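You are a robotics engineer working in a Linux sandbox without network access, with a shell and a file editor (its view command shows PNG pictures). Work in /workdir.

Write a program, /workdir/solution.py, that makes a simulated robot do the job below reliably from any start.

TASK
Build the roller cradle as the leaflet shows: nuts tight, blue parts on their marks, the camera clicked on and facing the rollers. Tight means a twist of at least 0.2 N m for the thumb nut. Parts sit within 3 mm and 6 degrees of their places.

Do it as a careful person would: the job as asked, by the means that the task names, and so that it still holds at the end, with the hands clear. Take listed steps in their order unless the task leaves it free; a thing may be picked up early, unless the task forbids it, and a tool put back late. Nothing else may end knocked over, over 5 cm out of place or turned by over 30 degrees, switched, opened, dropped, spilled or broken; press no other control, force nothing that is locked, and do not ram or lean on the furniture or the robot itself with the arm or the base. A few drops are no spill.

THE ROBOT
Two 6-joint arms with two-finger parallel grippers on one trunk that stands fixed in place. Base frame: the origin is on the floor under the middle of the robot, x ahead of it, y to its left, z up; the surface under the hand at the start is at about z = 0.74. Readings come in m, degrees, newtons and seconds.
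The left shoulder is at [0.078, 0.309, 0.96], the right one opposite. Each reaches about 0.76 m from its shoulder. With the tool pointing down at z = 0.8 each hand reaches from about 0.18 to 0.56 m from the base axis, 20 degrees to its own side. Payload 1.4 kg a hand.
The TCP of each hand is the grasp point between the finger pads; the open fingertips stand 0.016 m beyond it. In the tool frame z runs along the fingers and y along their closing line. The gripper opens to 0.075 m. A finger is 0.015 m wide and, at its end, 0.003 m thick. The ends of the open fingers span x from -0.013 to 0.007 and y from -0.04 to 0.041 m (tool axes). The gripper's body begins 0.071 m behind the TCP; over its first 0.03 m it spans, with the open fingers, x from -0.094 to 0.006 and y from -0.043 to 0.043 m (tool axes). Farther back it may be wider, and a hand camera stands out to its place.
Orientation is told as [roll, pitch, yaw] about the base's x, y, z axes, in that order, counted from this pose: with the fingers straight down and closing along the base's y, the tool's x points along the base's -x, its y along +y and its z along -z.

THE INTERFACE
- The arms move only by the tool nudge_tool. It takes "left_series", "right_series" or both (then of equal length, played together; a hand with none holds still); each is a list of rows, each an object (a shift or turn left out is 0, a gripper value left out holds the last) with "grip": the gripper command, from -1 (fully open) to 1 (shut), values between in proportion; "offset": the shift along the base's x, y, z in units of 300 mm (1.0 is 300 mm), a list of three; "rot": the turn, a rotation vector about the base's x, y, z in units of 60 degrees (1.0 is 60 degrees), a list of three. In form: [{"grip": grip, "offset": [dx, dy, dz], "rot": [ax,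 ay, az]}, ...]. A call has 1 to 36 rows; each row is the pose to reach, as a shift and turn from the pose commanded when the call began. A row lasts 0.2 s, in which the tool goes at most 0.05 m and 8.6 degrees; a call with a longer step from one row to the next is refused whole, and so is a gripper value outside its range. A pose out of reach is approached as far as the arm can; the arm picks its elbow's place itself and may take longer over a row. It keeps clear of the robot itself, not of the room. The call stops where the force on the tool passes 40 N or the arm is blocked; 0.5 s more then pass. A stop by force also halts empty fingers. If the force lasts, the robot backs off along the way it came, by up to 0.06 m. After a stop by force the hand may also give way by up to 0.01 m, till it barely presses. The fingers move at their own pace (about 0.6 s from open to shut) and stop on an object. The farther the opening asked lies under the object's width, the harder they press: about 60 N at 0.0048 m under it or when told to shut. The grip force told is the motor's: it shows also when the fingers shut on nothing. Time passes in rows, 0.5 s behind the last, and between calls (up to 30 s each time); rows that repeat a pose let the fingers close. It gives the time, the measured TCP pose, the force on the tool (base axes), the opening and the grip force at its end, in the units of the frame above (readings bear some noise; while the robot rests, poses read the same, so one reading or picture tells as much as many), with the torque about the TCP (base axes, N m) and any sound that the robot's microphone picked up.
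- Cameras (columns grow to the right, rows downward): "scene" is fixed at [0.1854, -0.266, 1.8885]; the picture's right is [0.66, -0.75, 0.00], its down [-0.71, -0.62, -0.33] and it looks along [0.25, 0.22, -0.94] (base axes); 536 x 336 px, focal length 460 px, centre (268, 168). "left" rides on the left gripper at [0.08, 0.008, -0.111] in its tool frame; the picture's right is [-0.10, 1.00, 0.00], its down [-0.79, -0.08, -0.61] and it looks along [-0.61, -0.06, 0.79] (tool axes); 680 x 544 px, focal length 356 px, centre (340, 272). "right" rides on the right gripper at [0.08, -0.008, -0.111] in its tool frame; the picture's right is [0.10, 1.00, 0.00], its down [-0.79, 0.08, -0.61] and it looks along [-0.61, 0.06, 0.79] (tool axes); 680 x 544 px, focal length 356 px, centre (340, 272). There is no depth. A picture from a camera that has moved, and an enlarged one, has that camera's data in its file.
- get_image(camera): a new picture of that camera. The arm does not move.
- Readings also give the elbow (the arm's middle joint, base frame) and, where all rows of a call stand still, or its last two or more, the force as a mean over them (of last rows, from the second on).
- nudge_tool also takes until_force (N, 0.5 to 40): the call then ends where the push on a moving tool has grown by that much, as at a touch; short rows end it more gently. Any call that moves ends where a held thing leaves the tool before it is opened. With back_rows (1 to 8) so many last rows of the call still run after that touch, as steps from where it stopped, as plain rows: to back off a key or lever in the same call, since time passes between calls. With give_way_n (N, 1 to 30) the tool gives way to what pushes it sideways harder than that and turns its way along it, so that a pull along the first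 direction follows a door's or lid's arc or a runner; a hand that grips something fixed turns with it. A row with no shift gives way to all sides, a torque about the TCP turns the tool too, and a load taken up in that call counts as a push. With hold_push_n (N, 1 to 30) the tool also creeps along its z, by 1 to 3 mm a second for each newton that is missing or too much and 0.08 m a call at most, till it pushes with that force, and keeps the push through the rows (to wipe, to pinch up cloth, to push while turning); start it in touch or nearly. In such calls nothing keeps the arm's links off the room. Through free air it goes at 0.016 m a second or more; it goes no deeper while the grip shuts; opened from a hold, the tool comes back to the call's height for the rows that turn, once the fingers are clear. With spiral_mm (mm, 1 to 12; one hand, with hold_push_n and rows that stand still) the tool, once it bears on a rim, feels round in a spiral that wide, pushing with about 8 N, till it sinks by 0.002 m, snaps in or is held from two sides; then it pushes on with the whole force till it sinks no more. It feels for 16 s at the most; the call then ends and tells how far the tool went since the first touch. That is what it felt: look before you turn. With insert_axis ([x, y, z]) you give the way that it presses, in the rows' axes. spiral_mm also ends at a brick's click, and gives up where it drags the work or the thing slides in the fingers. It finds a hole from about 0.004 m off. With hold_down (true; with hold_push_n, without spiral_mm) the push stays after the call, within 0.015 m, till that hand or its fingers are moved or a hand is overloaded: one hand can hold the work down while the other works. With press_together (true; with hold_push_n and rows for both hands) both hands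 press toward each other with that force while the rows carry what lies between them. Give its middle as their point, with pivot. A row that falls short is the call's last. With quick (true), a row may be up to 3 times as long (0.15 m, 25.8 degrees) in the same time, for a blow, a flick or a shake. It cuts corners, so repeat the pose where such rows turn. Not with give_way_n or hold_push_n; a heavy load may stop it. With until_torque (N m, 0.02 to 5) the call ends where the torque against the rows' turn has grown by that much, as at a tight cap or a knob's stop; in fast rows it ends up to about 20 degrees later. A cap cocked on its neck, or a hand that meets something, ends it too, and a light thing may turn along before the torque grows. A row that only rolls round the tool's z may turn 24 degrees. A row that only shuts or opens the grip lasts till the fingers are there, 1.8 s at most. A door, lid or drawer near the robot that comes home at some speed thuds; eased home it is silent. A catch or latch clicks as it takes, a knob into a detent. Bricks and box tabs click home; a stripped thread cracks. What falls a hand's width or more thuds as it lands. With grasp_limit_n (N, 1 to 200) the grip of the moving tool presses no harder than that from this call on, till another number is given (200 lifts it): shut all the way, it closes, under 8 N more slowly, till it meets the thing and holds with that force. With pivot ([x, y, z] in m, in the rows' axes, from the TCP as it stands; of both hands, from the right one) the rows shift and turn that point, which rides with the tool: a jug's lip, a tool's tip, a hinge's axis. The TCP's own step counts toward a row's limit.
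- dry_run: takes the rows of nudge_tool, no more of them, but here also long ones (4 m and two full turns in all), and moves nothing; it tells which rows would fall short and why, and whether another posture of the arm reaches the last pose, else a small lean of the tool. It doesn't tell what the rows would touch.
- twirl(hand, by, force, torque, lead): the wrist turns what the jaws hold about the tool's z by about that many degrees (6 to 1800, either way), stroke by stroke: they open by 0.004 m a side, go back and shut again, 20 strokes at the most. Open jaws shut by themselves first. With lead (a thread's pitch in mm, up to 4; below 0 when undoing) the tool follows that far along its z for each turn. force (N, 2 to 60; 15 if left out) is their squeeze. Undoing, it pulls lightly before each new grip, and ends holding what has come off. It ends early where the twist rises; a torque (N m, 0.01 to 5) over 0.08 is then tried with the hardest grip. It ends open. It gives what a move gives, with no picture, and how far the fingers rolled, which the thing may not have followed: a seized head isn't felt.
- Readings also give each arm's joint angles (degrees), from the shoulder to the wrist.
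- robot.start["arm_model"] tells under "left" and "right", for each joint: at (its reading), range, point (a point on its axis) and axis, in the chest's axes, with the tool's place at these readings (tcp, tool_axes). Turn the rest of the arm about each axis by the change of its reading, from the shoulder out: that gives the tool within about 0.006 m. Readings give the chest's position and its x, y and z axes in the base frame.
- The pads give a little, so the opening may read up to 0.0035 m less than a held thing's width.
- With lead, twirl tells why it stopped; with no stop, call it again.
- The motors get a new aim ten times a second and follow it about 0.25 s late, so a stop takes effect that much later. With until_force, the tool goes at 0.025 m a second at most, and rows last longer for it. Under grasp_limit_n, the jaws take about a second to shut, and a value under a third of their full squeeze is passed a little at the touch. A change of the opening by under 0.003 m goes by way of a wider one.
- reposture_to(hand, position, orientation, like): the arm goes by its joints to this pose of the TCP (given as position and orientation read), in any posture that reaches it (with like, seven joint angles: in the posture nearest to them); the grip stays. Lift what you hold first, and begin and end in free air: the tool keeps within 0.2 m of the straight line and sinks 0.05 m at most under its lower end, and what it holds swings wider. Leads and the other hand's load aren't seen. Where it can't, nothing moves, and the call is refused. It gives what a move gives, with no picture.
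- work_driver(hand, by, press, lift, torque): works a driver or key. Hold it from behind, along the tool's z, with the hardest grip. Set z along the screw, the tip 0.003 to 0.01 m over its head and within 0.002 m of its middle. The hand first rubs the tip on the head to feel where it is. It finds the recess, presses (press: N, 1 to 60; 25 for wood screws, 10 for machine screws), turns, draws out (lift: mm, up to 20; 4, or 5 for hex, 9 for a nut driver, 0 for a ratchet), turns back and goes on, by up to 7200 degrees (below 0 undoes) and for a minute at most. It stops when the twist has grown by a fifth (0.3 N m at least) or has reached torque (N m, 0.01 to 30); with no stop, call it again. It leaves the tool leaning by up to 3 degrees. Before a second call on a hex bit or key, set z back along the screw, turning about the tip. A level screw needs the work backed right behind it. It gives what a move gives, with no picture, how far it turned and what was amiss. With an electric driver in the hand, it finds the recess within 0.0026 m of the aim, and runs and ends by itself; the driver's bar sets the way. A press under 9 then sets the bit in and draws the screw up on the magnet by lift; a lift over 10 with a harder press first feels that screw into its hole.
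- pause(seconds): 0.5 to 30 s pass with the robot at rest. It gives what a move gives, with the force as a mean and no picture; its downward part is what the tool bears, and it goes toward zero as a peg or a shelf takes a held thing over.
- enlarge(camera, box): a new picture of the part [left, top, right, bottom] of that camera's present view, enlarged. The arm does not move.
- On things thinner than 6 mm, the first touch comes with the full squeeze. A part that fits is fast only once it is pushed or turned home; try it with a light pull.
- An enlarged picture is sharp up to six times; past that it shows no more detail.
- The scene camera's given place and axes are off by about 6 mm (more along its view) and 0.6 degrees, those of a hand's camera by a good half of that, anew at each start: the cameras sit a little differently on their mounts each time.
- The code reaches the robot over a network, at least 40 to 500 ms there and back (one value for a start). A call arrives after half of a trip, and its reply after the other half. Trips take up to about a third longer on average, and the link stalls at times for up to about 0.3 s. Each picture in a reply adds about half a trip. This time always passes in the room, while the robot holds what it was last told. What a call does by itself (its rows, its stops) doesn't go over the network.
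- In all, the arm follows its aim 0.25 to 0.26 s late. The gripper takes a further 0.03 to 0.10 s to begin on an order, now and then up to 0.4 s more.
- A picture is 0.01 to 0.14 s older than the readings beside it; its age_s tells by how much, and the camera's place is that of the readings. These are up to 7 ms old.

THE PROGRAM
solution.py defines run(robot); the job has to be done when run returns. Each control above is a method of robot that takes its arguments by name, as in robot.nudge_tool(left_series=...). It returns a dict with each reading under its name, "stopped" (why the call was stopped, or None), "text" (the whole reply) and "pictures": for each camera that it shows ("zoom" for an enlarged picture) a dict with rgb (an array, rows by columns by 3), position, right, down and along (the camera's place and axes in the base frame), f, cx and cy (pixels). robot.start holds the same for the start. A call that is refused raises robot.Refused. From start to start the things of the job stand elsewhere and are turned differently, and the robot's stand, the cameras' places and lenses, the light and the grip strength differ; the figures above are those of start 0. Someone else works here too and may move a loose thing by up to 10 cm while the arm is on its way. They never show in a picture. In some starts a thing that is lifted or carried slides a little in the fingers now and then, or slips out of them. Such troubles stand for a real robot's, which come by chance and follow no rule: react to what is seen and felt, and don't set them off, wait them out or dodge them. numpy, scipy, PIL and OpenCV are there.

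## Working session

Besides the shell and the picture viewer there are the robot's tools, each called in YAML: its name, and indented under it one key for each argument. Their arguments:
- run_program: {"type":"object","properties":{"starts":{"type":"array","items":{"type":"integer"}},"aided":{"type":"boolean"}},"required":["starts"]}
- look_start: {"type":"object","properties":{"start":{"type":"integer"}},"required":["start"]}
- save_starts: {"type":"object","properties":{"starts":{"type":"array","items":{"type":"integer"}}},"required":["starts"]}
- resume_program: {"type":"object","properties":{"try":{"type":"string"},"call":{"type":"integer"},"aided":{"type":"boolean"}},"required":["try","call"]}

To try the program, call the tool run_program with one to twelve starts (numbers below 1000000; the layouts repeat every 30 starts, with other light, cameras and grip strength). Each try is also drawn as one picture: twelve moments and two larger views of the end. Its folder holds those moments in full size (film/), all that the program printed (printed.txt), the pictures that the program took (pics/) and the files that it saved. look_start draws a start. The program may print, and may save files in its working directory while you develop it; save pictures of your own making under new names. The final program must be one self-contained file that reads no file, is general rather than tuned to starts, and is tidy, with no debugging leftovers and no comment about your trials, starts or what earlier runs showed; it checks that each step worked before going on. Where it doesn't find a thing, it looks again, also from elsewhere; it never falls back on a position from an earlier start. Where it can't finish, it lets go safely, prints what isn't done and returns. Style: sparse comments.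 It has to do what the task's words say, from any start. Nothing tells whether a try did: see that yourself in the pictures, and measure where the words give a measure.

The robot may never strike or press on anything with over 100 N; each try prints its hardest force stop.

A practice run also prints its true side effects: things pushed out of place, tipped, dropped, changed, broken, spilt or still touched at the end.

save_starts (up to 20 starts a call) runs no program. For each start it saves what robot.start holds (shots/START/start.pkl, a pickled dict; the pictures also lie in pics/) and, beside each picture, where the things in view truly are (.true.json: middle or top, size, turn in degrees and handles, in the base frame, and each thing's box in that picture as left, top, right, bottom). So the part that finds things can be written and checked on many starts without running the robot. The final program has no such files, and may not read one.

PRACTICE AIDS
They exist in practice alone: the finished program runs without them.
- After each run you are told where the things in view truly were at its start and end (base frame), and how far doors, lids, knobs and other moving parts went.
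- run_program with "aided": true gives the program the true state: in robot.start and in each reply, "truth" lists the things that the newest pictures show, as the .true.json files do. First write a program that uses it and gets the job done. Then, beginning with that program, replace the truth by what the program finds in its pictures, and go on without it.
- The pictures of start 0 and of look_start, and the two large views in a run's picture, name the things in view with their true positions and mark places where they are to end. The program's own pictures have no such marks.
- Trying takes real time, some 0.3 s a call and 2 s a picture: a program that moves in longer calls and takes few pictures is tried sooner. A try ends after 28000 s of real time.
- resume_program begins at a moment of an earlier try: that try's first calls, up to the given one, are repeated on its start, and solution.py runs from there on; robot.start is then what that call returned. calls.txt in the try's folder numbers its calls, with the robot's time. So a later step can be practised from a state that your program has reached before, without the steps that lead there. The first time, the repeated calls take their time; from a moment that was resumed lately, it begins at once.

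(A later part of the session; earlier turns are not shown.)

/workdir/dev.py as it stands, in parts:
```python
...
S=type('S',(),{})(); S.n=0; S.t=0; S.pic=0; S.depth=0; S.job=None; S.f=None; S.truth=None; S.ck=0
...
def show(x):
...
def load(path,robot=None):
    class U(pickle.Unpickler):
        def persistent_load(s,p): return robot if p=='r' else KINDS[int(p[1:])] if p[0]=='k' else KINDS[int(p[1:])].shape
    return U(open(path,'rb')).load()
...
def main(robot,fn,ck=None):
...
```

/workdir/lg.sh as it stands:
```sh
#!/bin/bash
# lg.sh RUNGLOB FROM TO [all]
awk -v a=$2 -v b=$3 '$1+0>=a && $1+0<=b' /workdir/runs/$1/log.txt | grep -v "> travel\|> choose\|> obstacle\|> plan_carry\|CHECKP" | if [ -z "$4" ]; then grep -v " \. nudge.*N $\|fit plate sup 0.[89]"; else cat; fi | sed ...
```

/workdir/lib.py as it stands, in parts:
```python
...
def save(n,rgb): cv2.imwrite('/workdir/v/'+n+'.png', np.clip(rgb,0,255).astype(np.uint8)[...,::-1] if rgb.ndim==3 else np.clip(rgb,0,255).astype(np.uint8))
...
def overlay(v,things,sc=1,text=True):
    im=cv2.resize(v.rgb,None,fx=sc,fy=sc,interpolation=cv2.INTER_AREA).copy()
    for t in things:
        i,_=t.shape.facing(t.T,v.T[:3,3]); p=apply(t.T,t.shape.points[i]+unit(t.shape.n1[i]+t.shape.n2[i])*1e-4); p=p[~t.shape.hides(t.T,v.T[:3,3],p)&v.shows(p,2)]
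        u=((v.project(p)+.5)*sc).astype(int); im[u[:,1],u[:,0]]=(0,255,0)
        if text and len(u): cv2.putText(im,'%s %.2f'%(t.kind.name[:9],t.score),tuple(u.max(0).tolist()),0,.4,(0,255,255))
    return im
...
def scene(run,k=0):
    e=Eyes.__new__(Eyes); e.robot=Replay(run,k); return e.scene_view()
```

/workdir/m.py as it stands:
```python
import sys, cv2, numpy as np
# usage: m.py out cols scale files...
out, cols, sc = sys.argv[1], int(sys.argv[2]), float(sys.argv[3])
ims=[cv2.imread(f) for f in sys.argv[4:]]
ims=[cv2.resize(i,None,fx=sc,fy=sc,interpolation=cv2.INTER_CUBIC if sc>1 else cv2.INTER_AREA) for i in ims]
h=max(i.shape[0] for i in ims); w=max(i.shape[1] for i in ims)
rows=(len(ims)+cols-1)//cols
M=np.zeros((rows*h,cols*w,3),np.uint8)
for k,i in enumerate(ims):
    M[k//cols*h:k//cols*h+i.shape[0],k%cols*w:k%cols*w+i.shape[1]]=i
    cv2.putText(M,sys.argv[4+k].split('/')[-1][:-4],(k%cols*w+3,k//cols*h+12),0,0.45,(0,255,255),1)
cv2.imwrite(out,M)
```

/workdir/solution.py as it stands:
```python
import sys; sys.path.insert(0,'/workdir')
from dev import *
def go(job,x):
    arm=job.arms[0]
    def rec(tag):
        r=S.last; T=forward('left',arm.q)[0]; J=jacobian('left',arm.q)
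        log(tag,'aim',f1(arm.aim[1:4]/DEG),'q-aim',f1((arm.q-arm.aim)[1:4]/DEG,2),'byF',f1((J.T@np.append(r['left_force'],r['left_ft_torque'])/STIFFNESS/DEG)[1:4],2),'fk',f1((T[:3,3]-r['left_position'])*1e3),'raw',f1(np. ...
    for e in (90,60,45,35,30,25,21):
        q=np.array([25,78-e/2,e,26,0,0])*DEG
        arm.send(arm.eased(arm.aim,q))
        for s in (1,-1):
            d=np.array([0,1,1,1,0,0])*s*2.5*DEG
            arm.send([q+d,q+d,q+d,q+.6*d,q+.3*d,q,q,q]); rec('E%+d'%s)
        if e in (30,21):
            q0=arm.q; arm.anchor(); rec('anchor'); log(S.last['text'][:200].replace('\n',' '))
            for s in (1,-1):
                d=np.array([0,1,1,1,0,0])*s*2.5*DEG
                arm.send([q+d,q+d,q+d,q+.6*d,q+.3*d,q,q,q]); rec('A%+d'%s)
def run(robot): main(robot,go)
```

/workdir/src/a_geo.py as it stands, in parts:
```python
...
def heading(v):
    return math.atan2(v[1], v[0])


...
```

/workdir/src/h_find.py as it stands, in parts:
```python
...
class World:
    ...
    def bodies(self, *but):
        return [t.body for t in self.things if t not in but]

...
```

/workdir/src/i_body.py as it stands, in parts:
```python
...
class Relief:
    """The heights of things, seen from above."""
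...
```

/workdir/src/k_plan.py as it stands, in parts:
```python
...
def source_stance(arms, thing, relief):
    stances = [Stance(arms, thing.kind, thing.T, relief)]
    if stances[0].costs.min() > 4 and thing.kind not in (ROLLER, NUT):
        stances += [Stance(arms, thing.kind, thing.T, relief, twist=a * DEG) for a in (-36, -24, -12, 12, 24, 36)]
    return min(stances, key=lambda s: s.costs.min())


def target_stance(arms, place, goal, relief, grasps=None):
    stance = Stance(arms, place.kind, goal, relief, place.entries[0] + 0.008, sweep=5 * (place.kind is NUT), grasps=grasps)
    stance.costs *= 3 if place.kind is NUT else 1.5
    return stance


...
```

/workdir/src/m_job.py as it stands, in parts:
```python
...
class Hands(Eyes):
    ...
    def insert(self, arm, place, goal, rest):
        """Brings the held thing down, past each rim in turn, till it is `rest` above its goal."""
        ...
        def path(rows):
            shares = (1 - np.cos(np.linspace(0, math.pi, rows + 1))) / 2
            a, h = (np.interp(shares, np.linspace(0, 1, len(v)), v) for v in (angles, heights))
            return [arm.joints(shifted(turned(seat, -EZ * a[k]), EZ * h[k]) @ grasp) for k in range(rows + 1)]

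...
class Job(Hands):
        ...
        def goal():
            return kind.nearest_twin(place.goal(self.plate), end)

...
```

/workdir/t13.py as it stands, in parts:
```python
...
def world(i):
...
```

```bash
cd /workdir && cat > build.sh <<'E'
#!/bin/bash
cat /workdir/src/*.py > /workdir/solution.py; cp /workdir/solution.py /workdir/final_$(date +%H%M).py.bak
E
chmod +x build.sh; cat > stub.sh <<'E'
#!/bin/bash
# stub.sh [checkpoint] [limit] [upto]
ck=${1:+,\'$1\'}
printf "import sys; sys.path.insert(0,'/workdir')\nfrom dev import *\nS.limit=${2:-9}; S.upto=${3:-99}\ndef run(robot): main(robot,full$ck)\n" > /workdir/solution.py
E
chmod +x stub.sh; ./lg.sh 024_start140 790 930 | head -150; df -h /workdir | tail -1
```

```text
 790 1595.4 fit rail sup 0.87 seen 162 d [-0.2 -0.6 -0.5 0.0 -0.3 0.0] x2 1
 791 1596.8 settle 1 [-0.8 -1.7 -3.1 -0.1 -0.5 -0.2] -> [0.3 -0.0 -0.1 -0.1 -0.3 0.1] 
 794 1599.5 fit rail sup 0.83 seen 111 d [-0.1 0.3 0.6 -0.2 -0.4 0.1] x2 0
 794 1599.5 > seat left <at rail [0 0]>
 795 1602.9 > insert_rail left <at rail [0 0]>
 795 1602.9 > align left 0.043 1
 796 1602.9 fit rail sup 0.78 seen 113 d [0.1 0.2 0.2 -0.0 -0.3 0.0] x2 0
 801 1609.5 . repos l 0 [543.8 27.5 813.2] F [-0 -0 -1] Tz 0.01 gap 19.7 54N 
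 805 1614.8 settle 9 [-3.9 1.8 -15.5 0.4 19.0 0.0] -> [9.2 -3.4 6.5 0.6 6.1 -2.4] FAIL
 806 1614.8 fit rail sup 0.81 seen 111 d [0.1 0.2 0.1 0.1 -0.2 -0.0] x2 0
 811 1621.3 . repos l 0 [542.6 26.4 809.8] F [4 -2 0] Tz -0.05 gap 19.7 54N 
 815 1626.6 settle 9 [7.2 -3.4 6.0 0.7 6.4 -2.3] -> [8.2 -0.9 6.8 1.4 6.2 -2.3] FAIL
 816 1626.6 fit rail sup 0.85 seen 113 d [0.1 0.2 0.0 0.4 -0.4 -0.2] x2 0
 821 1633.2 . repos l 0 [543.3 26.1 809.2] F [-2 1 -1] Tz -0.03 gap 19.7 54N 
 825 1638.2 settle 9 [7.2 -1.8 7.9 1.1 6.6 -2.0] -> [6.9 -2.1 5.5 1.1 6.2 -2.6] FAIL
 826 1638.2 fit rail sup 0.83 seen 113 d [-0.0 0.1 -0.2 0.1 -0.1 -0.0] x2 0
 831 1644.5 . repos l 0 [543.8 25.6 809.6] F [4 -1 -0] Tz -0.06 gap 19.7 54N 
 835 1649.9 settle 9 [6.2 -1.7 4.7 1.1 6.4 -2.5] -> [7.5 -1.1 6.6 1.2 6.4 -2.2] FAIL
 836 1649.9 fit rail sup 0.83 seen 109 d [0.1 0.2 0.0 0.2 -0.4 -0.1] x2 0
 841 1656.2 . repos l 0 [543.3 25.4 809.1] F [1 -1 -0] Tz -0.08 gap 19.7 54N 
 845 1661.2 settle 9 [6.9 -1.6 6.8 1.1 6.8 -2.1] -> [6.7 -1.6 7.9 1.2 6.8 -2.4] FAIL
 845 1661.2 > press left
 845 1661.2 TROUBLE a place is out of reach
 845 1661.2 PRINT Trying again: a place is out of reach.
 845 1661.2 > recover
 846 1663.5 > set_down left
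 848 1667.4 fit rail sup 0.81 seen 110 d [-0.1 0.2 -0.1 0.0 0.1 0.0] x2 0
 849 1669.6 > press left
 850 1671.3 < press 0.00145 
 850 1671.3 > let_go left 0.036
 854 1675.2 fit rail sup 0.92 seen 148 d [-0.5 -1.8 -0.4 -0.0 -0.2 -0.0] x2 1
 854 1675.2 > inspect
 854 1675.2 > advance <at rail [0 0]>
 854 1675.2 < choose <rail [389 -2 750]> 
 854 1675.2 < plan_carry <carry left 4.3 w20 o36 lean 45 to [568 9 752]> 
 854 1675.2 > pick <rail [389 -2 750]> <carry left 4.3 w20 o36 lean 45 to [568 9 752]>
 856 1678.1 fit rail sup 0.91 seen 111 d [-0.1 -1.2 -0.3 -0.0 -0.1 -0.0] x2 0
 858 1680.8 settle 1 [1.1 -0.7 -3.3 0.1 -0.1 -0.1] -> [0.9 -0.0 1.3 -0.1 -0.1 0.2] 
 860 1682.3 fit rail sup 0.81 seen 114 d [0.3 -1.5 0.3 -0.0 -0.7 0.1] x2 3
 864 1686.8 settle 4 [0.7 -1.7 -1.6 -0.0 -0.8 0.1] -> [-0.7 0.9 -1.1 0.3 -0.0 0.2] 
 867 1689.5 fit rail sup 0.82 seen 133 d [-0.2 0.0 0.0 -0.0 0.7 0.3] x2 1
 867 1689.5 > seat left <at rail [0 0]>
 868 1693.8 > insert_rail left <at rail [0 0]>
 868 1693.8 > align left 0.043 1
 869 1693.8 fit rail sup 0.80 seen 127 d [0.1 0.0 0.1 0.0 -0.6 -0.0] x2 0
 874 1700.4 . repos l 0 [544.8 26.5 815.9] F [-0 2 -2] Tz -0.04 gap 19.7 54N 
 878 1705.7 settle 9 [-4.0 1.6 -17.7 0.6 19.3 0.2] -> [7.8 -1.6 7.8 1.3 5.7 -2.2] FAIL
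 879 1705.7 fit rail sup 0.81 seen 113 d [0.2 0.3 0.2 -0.1 0.3 0.1] x2 0
 884 1711.9 . repos l 0 [543.6 25.7 810.7] F [-2 1 -1] Tz 0.00 gap 19.7 54N 
 888 1717.0 settle 9 [7.5 -2.1 8.8 1.5 5.4 -2.3] -> [7.9 -2.3 6.4 1.0 5.3 -2.4] FAIL
 889 1717.0 fit rail sup 0.82 seen 112 d [0.0 0.1 0.0 -0.1 -0.1 -0.0] x2 0
 894 1723.4 . repos l 0 [544.8 27.8 814.3] F [3 -1 -1] Tz 0.00 gap 19.7 54N 
 898 1728.8 settle 9 [6.9 -2.7 5.6 1.2 5.5 -2.4] -> [7.8 -2.2 5.0 1.1 5.4 -2.4] FAIL
 899 1728.8 fit rail sup 0.82 seen 112 d [0.0 0.1 0.0 -0.2 -0.2 -0.0] x2 0
 904 1735.1 . repos l 0 [543.5 26.8 811.9] F [-3 2 -1] Tz 0.00 gap 19.7 54N 
 908 1740.2 settle 9 [6.4 -2.6 3.9 1.3 5.7 -2.4] -> [6.3 -2.9 7.5 1.0 5.8 -2.5] FAIL
 909 1740.2 fit rail sup 0.83 seen 112 d [0.0 0.3 0.1 -0.1 -0.1 0.0] x2 0
 914 1746.5 . repos l 0 [543.5 26.6 810.5] F [1 -1 -1] Tz -0.08 gap 19.7 54N 
 918 1751.5 settle 9 [6.8 -4.1 8.9 1.1 5.8 -2.5] -> [7.6 -3.5 7.6 0.8 5.3 -2.8] FAIL
 918 1751.5 > press left
 918 1751.5 TROUBLE a place is out of reach
 918 1751.5 PRINT Trying again: a place is out of reach.
 918 1751.5 > recover
 918 1751.5 TROUBLE a place is out of reach
 918 1751.5 PRINT Trying again: a place is out of reach.
 918 1751.5 > recover
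 918 1751.5 TROUBLE a place is out of reach
 918 1751.5 PRINT Trying again: a place is out of reach.
 918 1751.5 > recover
 918 1751.5 TROUBLE a place is out of reach
 918 1751.5 PRINT Trying again: a place is out of reach.
 918 1751.5 > recover
 918 1751.5 TROUBLE a place is out of reach
 918 1751.5 PRINT Trying again: a place is out of reach.
 918 1751.5 > recover
 918 1751.5 TROUBLE a place is out of reach
 918 1751.5 PRINT Trying again: a place is out of reach.
 918 1751.5 > recover
 918 1751.5 TROUBLE a place is out of reach
 918 1751.5 PRINT Trying again: a place is out of reach.
 918 1751.5 > recover
 918 1751.5 TROUBLE a place is out of reach
 918 1751.5 Traceback (most recent call last):
/dev/vda        252G  8.8G   73G  11% /
```

```bash
cd /workdir && grep -n "TROUBLE" runs/024_start126/log.txt | head; grep -n "TROUBLE" runs/024_start130/log.txt | head -5;  grep "TROUBLE" runs/024_start136/log.txt | head;  grep "TROUBLE" runs/024_start144/log.txt | head; for r in 121 123 126 130 136 144 149; do echo == $r; grep -h "carry.*w20\|insert_rail" runs/024_start$r/log.txt | grep -v "> pick" | head -4; done
```

```text
235: 121  191.2   TROUBLE the bracket is not where it was
1313: 696 1190.7    TROUBLE the rail does not go in
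1512: 791 1306.6    TROUBLE the rail does not go in
1681: 875 1409.3    TROUBLE the rail does not go in
1840: 951 1503.9    TROUBLE the rail does not go in
1393: 779 1369.2    TROUBLE the rail does not go in
 690 1301.4   TROUBLE the rail is not where it was
 778 1425.2   TROUBLE the saddle is not where it was
 787 1436.9   TROUBLE the saddle is not where it was
 796 1448.7   TROUBLE the saddle is not where it was
 270  323.0    TROUBLE the bracket does not go in
 281  346.4   TROUBLE the bracket is not where it was
== 121
1102 2197.0  < plan_carry <carry right 3.9 w20 o36 lean 35 to [559 -90 752]> 
1115 2217.8   > insert_rail right <at rail [0 0]>
== 123
 633 1155.8  < plan_carry <carry right 2.0 w20 o36 lean 15 to [435 -98 752]> 
 647 1178.0   > insert_rail right <at rail [0 0]>
== 126
 604 1079.7  < plan_carry <carry right 0.5 w20 o36 lean 0 to [447 -45 752]> 
 616 1097.1   > insert_rail right <at rail [0 0]>
 705 1203.9  < plan_carry <carry right 0.2 w20 o36 lean 5 to [447 -45 752]> 
 718 1221.4   > insert_rail right <at rail [0 0]>
== 130
 646 1209.9  < plan_carry <carry right 1.8 w20 o30 lean 5 to [489 -54 752]> 
 662 1232.6   > insert_rail right <at rail [0 0]>
 788 1382.8  < plan_carry <carry right 1.0 w20 o36 lean 5 to [489 -54 752]> 
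 801 1401.5   > insert_rail right <at rail [0 0]>
== 136
 686 1284.5  < plan_carry <carry left 5.5 w20 o36 lean 45 to [494 -93 752]> 
 709 1324.0  < plan_carry <carry right 1.3 w20 o30 lean 5 to [494 -93 752]> 
 720 1341.3   > insert_rail right <at rail [0 0]>
== 144
 884 1483.4  < plan_carry <carry right 0.5 w20 o36 lean -0 to [491 -155 752]> 
 896 1500.0   > insert_rail right <at rail [0 0]>
== 149
 760 1647.3  < plan_carry <carry right 1.8 w20 o36 lean 5 to [487 -42 752]> 
 772 1672.5   > insert_rail right <at rail [0 0]>
```

```bash
cd /workdir && W=140 ./lg.sh 024_start126 616 660 all | grep -v "fit plate"; grep BUILT runs/024_start126/log.txt | head -9
```

```text
 616 1097.1 . nudge r 13 [450.4 -54.6 829.0] F [-4 -2 -3] Tz -0.03 gap 19.8 52N 
 616 1097.1 > insert_rail right <at rail [0 0]>
 616 1097.1 > align right 0.043 1
 617 1097.1 fit rail sup 0.93 seen 105 d [-0.0 -0.0 -0.1 -0.1 0.2 0.0] x2 0
 618 1098.7 . nudge r 4 [442.7 -62.9 815.0] F [2 2 -2] Tz 0.00 gap 19.8 52N 
 619 1100.0 . nudge r 3 [448.7 -55.2 810.9] F [2 2 -3] Tz 0.00 gap 19.8 52N 
 620 1101.2 . nudge r 3 [448.7 -57.1 808.9] F [-0 -1 -2] Tz -0.01 gap 19.8 52N 
 621 1102.2 . nudge r 2 [451.5 -54.9 813.2] F [3 3 -1] Tz -0.01 gap 19.8 52N 
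 622 1103.3 . nudge r 2 [449.8 -55.4 812.8] F [-1 -1 -2] Tz 0.01 gap 19.8 52N 
 622 1103.3 settle 5 [4.8 -1.7 -14.0 0.2 -17.9 -0.5] -> [0.4 1.0 -0.0 0.1 -0.1 -0.1] 
 623 1103.3 fit rail sup 0.92 seen 107 d [0.0 -0.0 -0.1 -0.6 0.0 -0.2] x2 0
 624 1104.6 . nudge r 2 [449.9 -55.4 812.0] F [0 1 -1] Tz 0.00 gap 19.8 53N 
 625 1105.7 . nudge r 2 [449.4 -55.3 812.1] F [-0 -0 -2] Tz 0.00 gap 19.8 52N 
 626 1106.7 . nudge r 2 [449.7 -55.1 812.8] F [1 1 -1] Tz -0.03 gap 19.8 52N 
 626 1106.7 settle 3 [0.5 1.1 0.2 0.7 -0.2 0.1] -> [0.9 0.4 0.2 0.2 -0.1 -0.2] 
 627 1106.7 fit rail sup 0.90 seen 107 d [0.1 -0.0 -0.1 -0.1 0.0 -0.1] x2 0
 627 1106.7 > press right
 628 1108.6 . nudge r 5 [448.8 -55.5 801.6] F [-0 0 0] Tz -0.11 gap 19.8 52N 
 628 1108.6 < press -0.002057 
 628 1108.6 > press right
 629 1109.8 . nudge r 3 [446.5 -54.9 797.8] F [6 2 -0] Tz -0.08 gap 19.8 52N 
 629 1109.8 < press -0.005833 
 629 1109.8 > press right
 630 1112.0 . nudge r 8 [446.5 -53.9 806.3] F [-2 -2 1] Tz -0.04 gap 19.8 52N 
 630 1112.0 < press 0.001591 
 630 1112.0 > press right
 631 1114.3 . nudge r 8 [449.4 -53.4 806.6] F [-2 -2 3] Tz 0.03 gap 19.8 52N 
 631 1114.3 < press 0.005122 
 632 1114.3 fit rail sup 0.95 seen 107 d [-0.1 0.0 0.3 0.6 0.2 0.0] x2 0
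 633 1116.0 . nudge r 4 [448.4 -54.9 818.7] F [-0 0 -3] Tz 0.03 gap 19.8 53N 
 633 1116.0 > align right 0.043 1
 634 1116.0 fit rail sup 0.95 seen 108 d [0.0 0.0 -0.1 0.1 0.1 -0.0] x2 0
 635 1117.6 . nudge r 4 [443.4 -60.5 815.5] F [2 1 -2] Tz 0.01 gap 19.8 52N 
 636 1118.9 . nudge r 3 [447.6 -55.9 809.9] F [3 3 -1] Tz -0.02 gap 19.8 52N 
 637 1119.9 . nudge r 2 [450.3 -54.9 811.3] F [4 2 -2] Tz -0.02 gap 19.8 52N 
 638 1120.9 . nudge r 2 [450.9 -54.9 812.5] F [0 1 -0] Tz -0.01 gap 19.8 52N 
 638 1120.9 settle 4 [6.4 -0.2 -3.3 -0.4 -18.6 -1.2] -> [-0.5 0.3 0.4 -0.0 -0.3 -0.3] 
 639 1120.9 fit rail sup 0.93 seen 107 d [0.0 -0.0 -0.1 -0.6 0.0 -0.1] x2 0
 639 1120.9 > press right
 640 1122.8 . nudge r 5 [448.6 -56.4 802.0] F [-1 -0 1] Tz -0.12 gap 19.8 52N 
 640 1122.8 < press -0.001092 
 640 1122.8 > press right
 641 1124.1 . nudge r 3 [446.8 -55.5 798.1] F [4 1 1] Tz -0.10 gap 19.8 52N 
 641 1124.1 < press -0.004818 
 641 1124.1 > press right
 642 1126.4 . nudge r 8 [447.0 -55.2 805.8] F [-1 -3 1] Tz 0.02 gap 19.8 52N 
 642 1126.4 < press 0.001707 
 642 1126.4 > press right
 643 1128.6 . nudge r 8 [450.3 -54.7 802.8] F [-1 -2 1] Tz -0.04 gap 19.8 52N 
 643 1128.6 < press 0.00166 
 644 1128.6 fit rail sup 0.92 seen 104 d [-0.0 0.0 0.7 0.4 0.2 -0.0] x2 0
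 644 1128.6 > press right
 645 1131.2 . nudge r 8 [451.7 -54.4 788.5] F [1 0 -2] Tz -0.01 gap 19.8 52N 
 645 1131.2 < press 0.00131 
 645 1131.2 > align right 0.015 1
 646 1131.2 fit rail sup 0.97 seen 106 d [-0.0 0.0 0.1 0.1 0.1 -0.0] x2 0
 647 1132.6 . nudge r 2 [452.0 -57.1 784.0] F [-5 -2 -1] Tz -0.02 gap 19.8 52N 
 648 1133.6 . nudge r 2 [451.2 -54.2 784.1] F [-5 -3 -2] Tz -0.03 gap 19.8 52N 
 648 1133.6 settle 2 [0.3 -0.3 -4.3 -0.3 -0.2 -0.2] -> [0.9 -0.1 0.5 0.0 -0.4 -0.2] 
 649 1133.6 fit rail sup 0.94 seen 104 d [-0.0 0.0 0.1 0.4 0.1 -0.0] x2 0
 649 1133.6 > press right
 650 1136.1 . nudge r 8 [451.3 -53.2 773.2] F [1 0 10] Tz -0.07 gap 19.8 52N 
 650 1136.1 < press 0.005351 
 651 1138.2 . nudge r 7 [451.9 -54.9 817.9] F [6 6 -2] Tz -0.03 gap 19.8 52N 
 651 1138.2 > align right 0.043 1
 652 1138.2 fit rail sup 0.91 seen 102 d [-0.1 0.1 -0.7 1.7 0.1 0.1] x2 1
 653 1139.9 . nudge r 4 [444.5 -60.1 817.1] F [1 0 -2] Tz -0.03 gap 19.8 52N 
 654 1141.1 . nudge r 3 [447.9 -56.7 810.4] F [-1 -0 -2] Tz 0.02 gap 19.8 52N 
 655 1142.3 . nudge r 3 [450.5 -55.3 811.1] F [-3 -3 -1] Tz -0.02 gap 19.8 52N 
 656 1143.4 . nudge r 2 [451.1 -54.4 812.5] F [1 0 -1] Tz -0.02 gap 19.8 52N 
 656 1143.4 settle 4 [3.7 0.0 -1.8 -2.0 -18.6 -0.8] -> [-0.5 0.3 0.8 0.2 -0.1 -0.1] 
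 657 1143.4 fit rail sup 0.91 seen 104 d [0.0 -0.0 -0.1 -0.4 0.1 -0.1] x2 0
 657 1143.4 > press right
 658 1145.3 . nudge r 5 [448.1 -55.3 803.0] F [1 -0 0] Tz 0.00 gap 19.8 52N 
 658 1145.3 < press -0.0002588 
 658 1145.3 > press right
 659 1146.5 . nudge r 3 [446.1 -55.7 799.3] F [3 -1 -1] Tz -0.01 gap 19.8 52N 
 659 1146.5 < press -0.003648 
 659 1146.5 > press right
 660 1148.8 . nudge r 8 [446.8 -54.2 804.7] F [-0 -1 1] Tz -0.04 gap 19.8 52N 
 660 1148.8 < press 0.0004358 
 660 1148.8 > press right
  83  133.5    BUILT <at bracket [-95 30]> [0.0 0.3 -0.2 -0.0 -0.5 -0.0]
 117  177.8    BUILT <at bracket [95 30]> [0.3 0.4 -0.1 0.1 -0.7 -0.4]
 155  236.9    BUILT <at bracket [-95 -30]> [0.3 0.3 -1.0 0.4 0.2 0.0]
 203  291.9    BUILT <at bracket [95 -30]> [-0.3 0.2 -0.9 0.3 0.0 -0.1]
 296  474.6   BUILT <at thumb nut [-108 36]> [-0.2 0.3 -0.5 -0.0 0.0 -0.0]
 400  687.6   BUILT <at thumb nut [108 36]> [-0.2 -0.1 0.1 0.2 0.3 1.2]
 492  876.7   BUILT <at thumb nut [-108 -36]> [-0.4 0.1 -0.6 0.3 0.2 -1.0]
 604 1079.7   BUILT <at thumb nut [108 -36]> [-0.2 -0.1 -0.2 -0.1 0.1 -0.0]
1034 1605.4    BUILT <at rail [0 0]> [0.0 -0.2 -1.2 0.0 -0.3 0.3]
```

```bash
cd /workdir && for r in 126 130 121 123 136 144 149; do echo == $r; awk '/> insert_rail/{on=1} /BUILT <at rail/{on=0} on && /> align .* 0.043/{printf "\n"} on && /< press/{printf "%s:%.1f ", $1, $5*1000}' runs/024_start$r/log.txt; echo; done; ls runs/024_start126/o | sed -n '/06[2-5]/p' | tr '\n' ' '
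```

```text
== 126

628:-2.1 629:-5.8 630:1.6 631:5.1 
640:-1.1 641:-4.8 642:1.7 643:1.7 645:1.3 650:5.4 
658:-0.3 659:-3.6 660:0.4 661:-5.3 663:2.5 669:4.7 
681:-2.0 682:-1.5 683:1.5 684:-3.7 686:0.5 695:4.6 701:0.8 
725:0.1 726:-0.5 727:3.0 728:4.9 
740:-2.8 741:-3.7 742:1.9 743:-2.9 745:1.1 754:4.9 
766:0.1 767:0.2 768:2.0 769:4.1 
778:-0.4 779:-1.5 780:2.9 781:-3.0 783:2.0 790:4.5 796:-0.0 
821:-0.3 822:-2.5 823:1.9 824:5.2 
840:-0.2 841:-1.6 842:2.5 843:5.1 
857:-1.0 858:-2.9 859:2.4 860:5.2 
870:-0.3 871:-2.4 872:3.1 873:5.5 880:-0.2 
905:-0.8 906:-2.5 907:2.8 908:5.7 
917:0.3 918:-1.5 919:3.2 920:6.2 
934:-1.2 935:-2.2 936:2.1 937:5.4 
946:-0.4 947:-1.8 948:2.7 949:5.3 956:-0.5 
983:0.6 984:-0.3 985:3.0 986:5.5 
997:0.1 998:-0.2 999:2.7 1000:4.7 
1008:-0.7 1009:-3.4 1010:3.5 1011:5.6 
1021:-1.1 1022:-3.4 1023:0.8 1024:-3.0 1026:2.1 1030:-0.7 
== 130

669:-0.2 670:-2.3 671:0.7 672:-5.5 674:2.0 691:4.4 
699:-0.6 700:-0.8 701:1.7 702:-3.6 704:2.7 710:4.6 
729:-0.3 730:-0.7 731:1.7 732:-3.3 734:2.7 745:4.6 
758:-0.9 759:-1.4 760:1.1 761:-3.1 763:0.6 778:3.8 784:1.3 
809:-1.1 810:-1.7 811:0.7 812:-5.7 814:1.9 821:3.6 
839:-1.2 840:-2.5 841:1.9 842:-6.1 844:4.1 848:-1.5 
== 121

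1133:-3.0 1134:-4.3 1135:0.7 1136:-10.3 1138:-0.5 1145:0.3 
== 123

661:-0.7 662:-1.9 663:-0.1 664:5.3 
675:-0.9 676:-1.6 677:-1.9 678:-5.0 680:1.2 693:-1.8 
== 136

728:-0.6 729:-3.1 730:-3.8 731:-5.9 733:2.2 737:-0.9 
== 144

908:-0.2 909:-1.6 910:0.7 911:3.4 
920:-0.4 921:-1.9 922:2.4 923:5.3 
956:-2.3 957:-3.5 958:-1.1 959:-5.9 961:-3.4 967:-1.1 
== 149

784:-1.2 785:-2.8 786:1.8 787:-5.5 789:1.7 803:0.0 
0623_plate.jpg 0623_rail.jpg 0627_plate.jpg 0627_rail.jpg 0632_plate.jpg 0632_rail.jpg 0634_plate.jpg 0634_rail.jpg 0639_plate.jpg 0639_rail.jpg 0644_plate.jpg 0644_rail.jpg 0646_plate.jpg 0646_rail.jpg 0649_plate.jpg 0649_rail.jpg 0652_plate.jpg 0652_rail.jpg 0657_plate.jpg 0657_rail.jpg 1063_saddle.jpg 1063_stop.jpg 
```

```bash
cd /workdir && python3 m.py v/a.png 2 1 runs/024_start126/o/{0627_rail,0632_rail,0649_rail,0649_plate}.jpg
```

```text
(no output)
```

View /workdir/v/a.png

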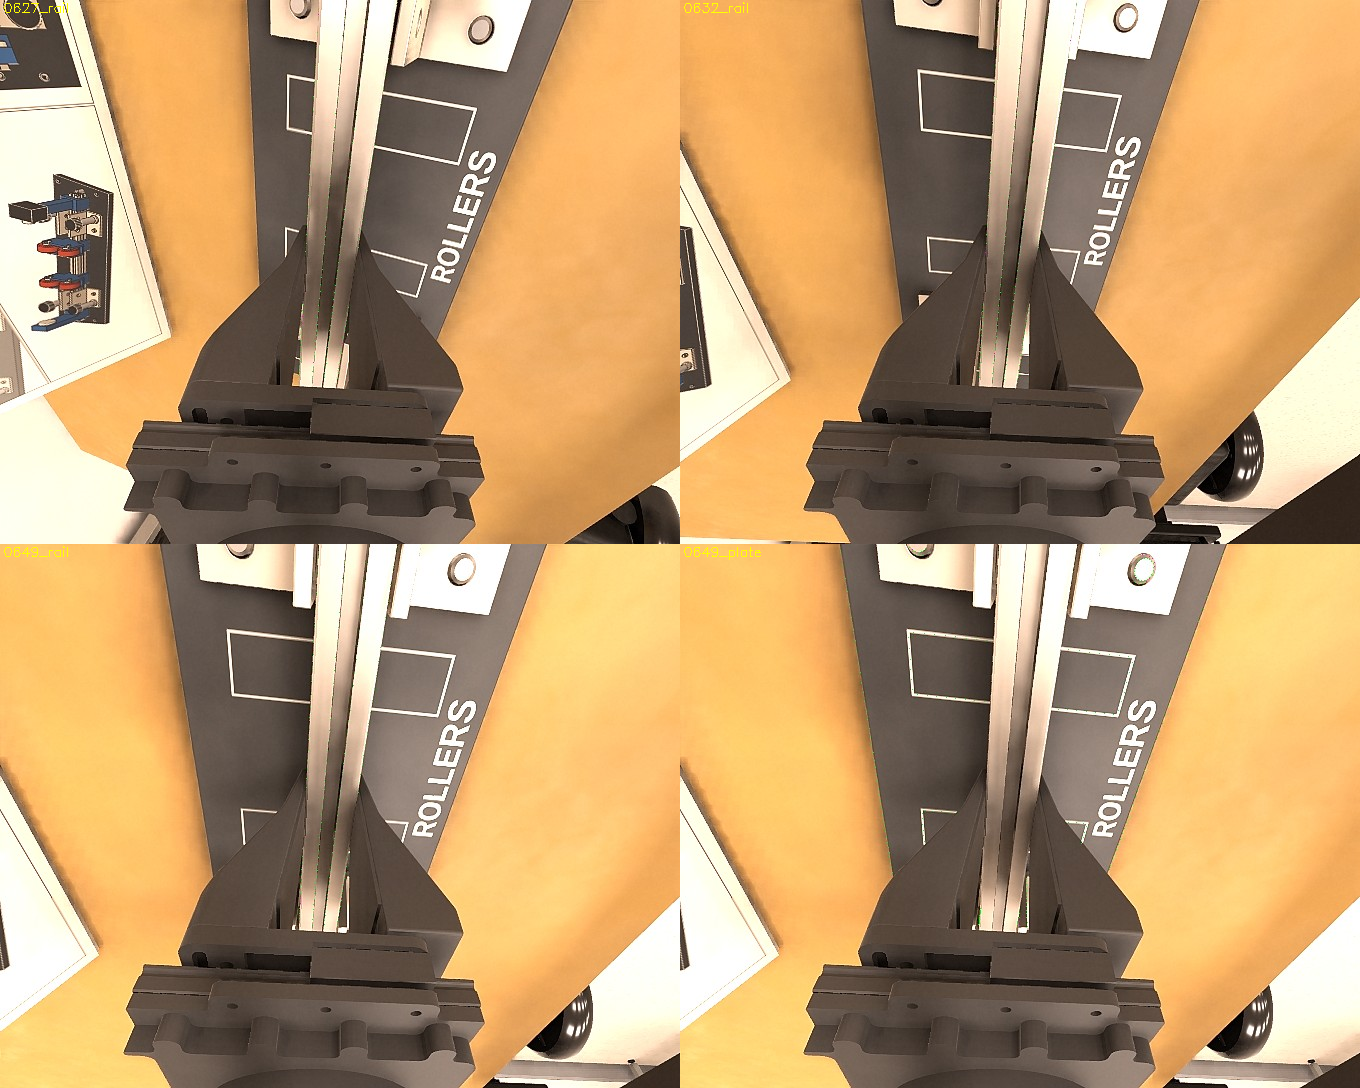

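```bash
cd /workdir && cat > t20.py <<'E'
from dev import *
class R: Refused=KeyError
def ck(run,n):
    fs=sorted(glob.glob('/workdir/runs/%s/ck*.pkl'%run)); f=[x for x in fs if int(x[-8:-4])<=n][-1]; print(f); return load(f,R)[0]
if __name__=='__main__':
    job=ck('024_start147',932); w=job.world
    t=w.all(RAIL)[0]; p=job.steps[2][0]; rel=Relief(w.bodies(t))
    print(show(t),job.plate.T[:3,3],heading(job.plate.T[:,0])/DEG)
    print(source_stance(job.arms,t,rel).costs.min(1), target_stance(job.arms,p,p.goal(job.plate),rel).costs.min(1))
    for o in w.things:
        if o is not t:
            r=Relief(w.bodies(t,o)); print(show(o),'%.2f'%o.score,source_stance(job.arms,t,r).costs.min(1), target_stance(job.arms,p,p.goal(job.plate),r).costs.min(1))
E
python3 t20.py; grep -n "true_up" runs/024_start{121,149}/log.txt | head -30 | cut -c1-100
```

```text
/workdir/runs/024_start147/ck0932.pkl
<rail [1225 -207 750]> [ 0.567  -0.0173  0.752 ] -90.72866531015991
[inf inf] [2.7497 2.0418]
<plate [567 -17 754]> 0.91 [inf inf] [1.4385 0.8231]
<leaflet [824 -7 869]> 0.54 [inf inf] [2.7497 2.0418]
<board [736 326 752]> 0.77 [inf inf] [2.7497 2.0418]
<rack [560 -406 758]> 1.00 [inf inf] [2.7497 2.0418]
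<roller [629 -427 770]> 1.00 [inf inf] [2.7497 2.0418]
<roller [582 -413 770]> 1.00 [inf inf] [2.7497 2.0418]
<roller [534 -398 770]> 1.00 [inf inf] [2.7497 2.0418]
<roller [486 -383 771]> 1.00 [inf inf] [2.7497 2.0418]
<end stop [449 360 790]> 0.93 [inf inf] [2.7497 2.0418]
<saddle [595 215 766]> 0.95 [inf inf] [2.5604 2.0418]
<camera [519 -306 754]> 0.95 [inf inf] [2.7497 2.0418]
<thumb nut [529 -125 782]> 0.88 [inf inf] [2.7497 2.0418]
<thumb nut [532 92 782]> 0.88 [inf inf] [2.7497 2.0418]
<thumb nut [605 91 781]> 0.82 [inf inf] [2.7497 2.0418]
<bracket [535 -112 772]> 0.88 [inf inf] [2.7497 2.0418]
<bracket [537 79 772]> 0.87 [inf inf] [2.7497 2.0418]
<bracket [597 -113 774]> 0.92 [inf inf] [2.7497 2.0418]
<bracket [599 78 772]> 0.91 [inf inf] [2.7497 2.0418]
<thumb nut [602 -126 782]> 0.88 [inf inf] [2.7497 2.0418]
<saddle [584 390 768]> 0.91 [inf inf] [2.7497 2.0418]
<camera post [376 -179 788]> 0.92 [inf inf] [2.7497 2.0418]
runs/024_start149/log.txt:1651: 932 1919.4 > true_up <at saddle [-42 0]>
runs/024_start149/log.txt:1795:1023 2069.9 > true_up <at saddle [-42 0]>
runs/024_start149/log.txt:1802:1024 2073.2 > true_up <at saddle [-42 0]>
runs/024_start149/log.txt:1809:1025 2075.6 > true_up <at saddle [-42 0]>
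runs/024_start149/log.txt:1815:1025 2075.6 > true_up <at saddle [-42 0]>
runs/024_start149/log.txt:1821:1025 2075.6 > true_up <at saddle [-42 0]>
runs/024_start149/log.txt:1827:1025 2075.6 > true_up <at saddle [-42 0]>
runs/024_start149/log.txt:1833:1025 2075.6 > true_up <at saddle [-42 0]>
runs/024_start149/log.txt:1839:1025 2075.6 > true_up <at saddle [-42 0]>
runs/024_start149/log.txt:1845:1025 2075.6 > true_up <at saddle [-42 0]>
runs/024_start149/log.txt:1851:  File "/workdir/src/m_job.py", line 298, in true_up
runs/024_start149/log.txt:1870:    self.true_up(astray[0])
```

```bash
cd /workdir && W=200 ./lg.sh 024_start147 1 75 | grep -i "rail\|world\|scan_at" | head -20; W=400 ./lg.sh 024_start147 930 945 | head -20; W=130 ./lg.sh 024_start149 925 1025 | grep -v "fit roller\|align\|settle" | head -60; cat > t21.py <<'E'
from t20 import *
job=ck('024_start147',932); v=scene('024_start147'); save('a',overlay(v,job.world.things,1000/v.rgb.shape[1]))
print(GRID[job.world.table>0].max(0),GRID[job.world.table>0].min(0))
E
python3 t21.py
```

```text
 37 90.5 > scan_at
 39 95.7 > scan_at
 41 99.8 > scan_at
 45 113.5 > scan_at
 47 117.7 > scan_at
 49 121.4 > scan_at
 51 125.3 > scan_at
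 51 125.3 > scan_at
 55 136.6 > scan_at
 57 140.6 world <plate [567 -17 754]>91/0 <leaflet [824 -7 869]>54/7 <board [736 326 752]>77/3 <rack [560 -406 758]>100/3 <roller [629 -427 770]>100/3 <roller [582 -413 770]>100/3 <roller [534 -398 77
 931 2061.1 < screw right 
 931 2061.1 > accept right <thumb nut [529 -125 782]> <at thumb nut [108 -36]>
 932 2061.1 fit nut sup 0.86 seen 55 d [-0.3 0.1 -0.4 -0.0 -0.0 -0.6] x2 0
 932 2061.1 BUILT <at thumb nut [108 -36]> [-0.1 -0.3 -0.4 0.0 -0.0 -0.6]
 932 2061.1 > advance <at rail [0 0]>
 932 2061.1 < choose <rail [1225 -207 750]> 
 932 2061.1 TROUBLE no grasp reaches the rail
 932 2061.1 PRINT Trying again: no grasp reaches the rail.
 932 2061.1 > recover
 933 2065.6 > inspect
 933 2065.6 > scan_at
 933 2065.6 > advance <at rail [0 0]>
 933 2065.6 < choose <rail [1225 -207 750]> 
 933 2065.6 TROUBLE no grasp reaches the rail
 933 2065.6 PRINT Trying again: no grasp reaches the rail.
 933 2065.6 > recover
 934 2068.9 > inspect
 934 2068.9 > scan_at
 934 2068.9 > advance <at rail [0 0]>
 934 2068.9 < choose <rail [1225 -207 750]> 
 928 1914.8 > let_go right 0.031
 931 1919.4 > accept right <roller [512 -5 801]> <at roller [0 23]>
 932 1919.4 BUILT <at roller [0 23]> [5.4 -0.0 1.1 -2.3 0.3 -2.1]
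 932 1919.4 > true_up <at saddle [-42 0]>
 934 1928.0 . repos l 0 [96.9 523.3 1030.0] F [-1 0 -0] Tz -0.02 gap 35.4 0N 
 936 1934.9 fit saddle sup 0.96 seen 90 d [-0.0 0.0 -0.1 0.1 0.1 0.0] x2 0
 940 1940.8 fit saddle sup 0.94 seen 119 d [1.2 0.4 0.3 -0.1 -0.4 0.1] x2 3
 942 1944.5 > slide_to left
 943 1944.5 fit saddle sup 0.91 seen 95 d [-0.4 -0.2 -0.6 -0.1 0.0 0.0] x2 0
 949 1952.1 fit saddle sup 0.92 seen 88 d [-0.0 -0.1 0.0 -0.0 -0.0 -0.2] x2 0
 949 1952.1 > let_go left 0.041
 952 1957.8 > accept left <saddle [488 0 781]> <at saddle [-42 0]>
 953 1957.8 fit saddle sup 0.91 seen 98 d [-0.0 -0.0 0.1 -0.0 -0.0 -0.0] x2 0
 953 1957.8 BUILT <at saddle [-42 0]> [-0.2 -0.5 0.6 -0.4 0.1 0.1]
 953 1957.8 > advance <at roller [0 -23]>
 953 1957.8 < choose <roller [600 -435 771]> 
 953 1957.8 < plan_carry <carry right 2.0 w15 o25 lean 30 to [464 1 802]> 
 953 1957.8 > pick <roller [600 -435 771]> <carry right 2.0 w15 o25 lean 30 to [464 1 802]>
 955 1967.4 . repos r 0 [97.9 -525.1 1030.9] F [0 -0 0] Tz -0.01 gap 30.9 0N 
 967 1986.6 > seat right <at roller [0 -23]>
 968 1993.5 > insert right <at roller [0 -23]> 0
 974 2001.0 . repos r 0 [475.7 -9.2 846.3] F [2 2 -1] Tz 0.01 gap 13.8 52N 
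1012 2055.0 > press right
1013 2056.6 < press -0.004719 
1019 2065.3 > let_go right 0.031
1022 2069.9 > accept right <roller [463 -1 802]> <at roller [0 -23]>
1023 2069.9 BUILT <at roller [0 -23]> [1.5 -0.9 2.4 -0.6 -0.1 1.9]
1023 2069.9 > true_up <at saddle [-42 0]>
1023 2069.9 TROUBLE no grasp reaches the saddle
1023 2069.9 PRINT Trying again: no grasp reaches the saddle.
1023 2069.9 > recover
1024 2073.2 > inspect
1024 2073.2 > true_up <at saddle [-42 0]>
1024 2073.2 TROUBLE no grasp reaches the saddle
1024 2073.2 PRINT Trying again: no grasp reaches the saddle.
1024 2073.2 > recover
1025 2075.6 > inspect
1025 2075.6 > true_up <at saddle [-42 0]>
1025 2075.6 TROUBLE no grasp reaches the saddle
1025 2075.6 PRINT Trying again: no grasp reaches the saddle.
1025 2075.6 > recover
1025 2075.6 > inspect
1025 2075.6 > true_up <at saddle [-42 0]>
1025 2075.6 TROUBLE no grasp reaches the saddle
1025 2075.6 PRINT Trying again: no grasp reaches the saddle.
1025 2075.6 > recover
1025 2075.6 > inspect
1025 2075.6 > true_up <at saddle [-42 0]>
1025 2075.6 TROUBLE no grasp reaches the saddle
1025 2075.6 PRINT Trying again: no grasp reaches the saddle.
1025 2075.6 > recover
1025 2075.6 > inspect
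1025 2075.6 > true_up <at saddle [-42 0]>
1025 2075.6 TROUBLE no grasp reaches the saddle
1025 2075.6 PRINT Trying again: no grasp reaches the saddle.
1025 2075.6 > recover
1025 2075.6 > inspect
1025 2075.6 > true_up <at saddle [-42 0]>
1025 2075.6 TROUBLE no grasp reaches the saddle
1025 2075.6 PRINT Trying again: no grasp reaches the saddle.
/workdir/runs/024_start147/ck0932.pkl
[0.9975 0.6375 0.74  ] [ 0.3125 -0.6675  0.74  ]
```

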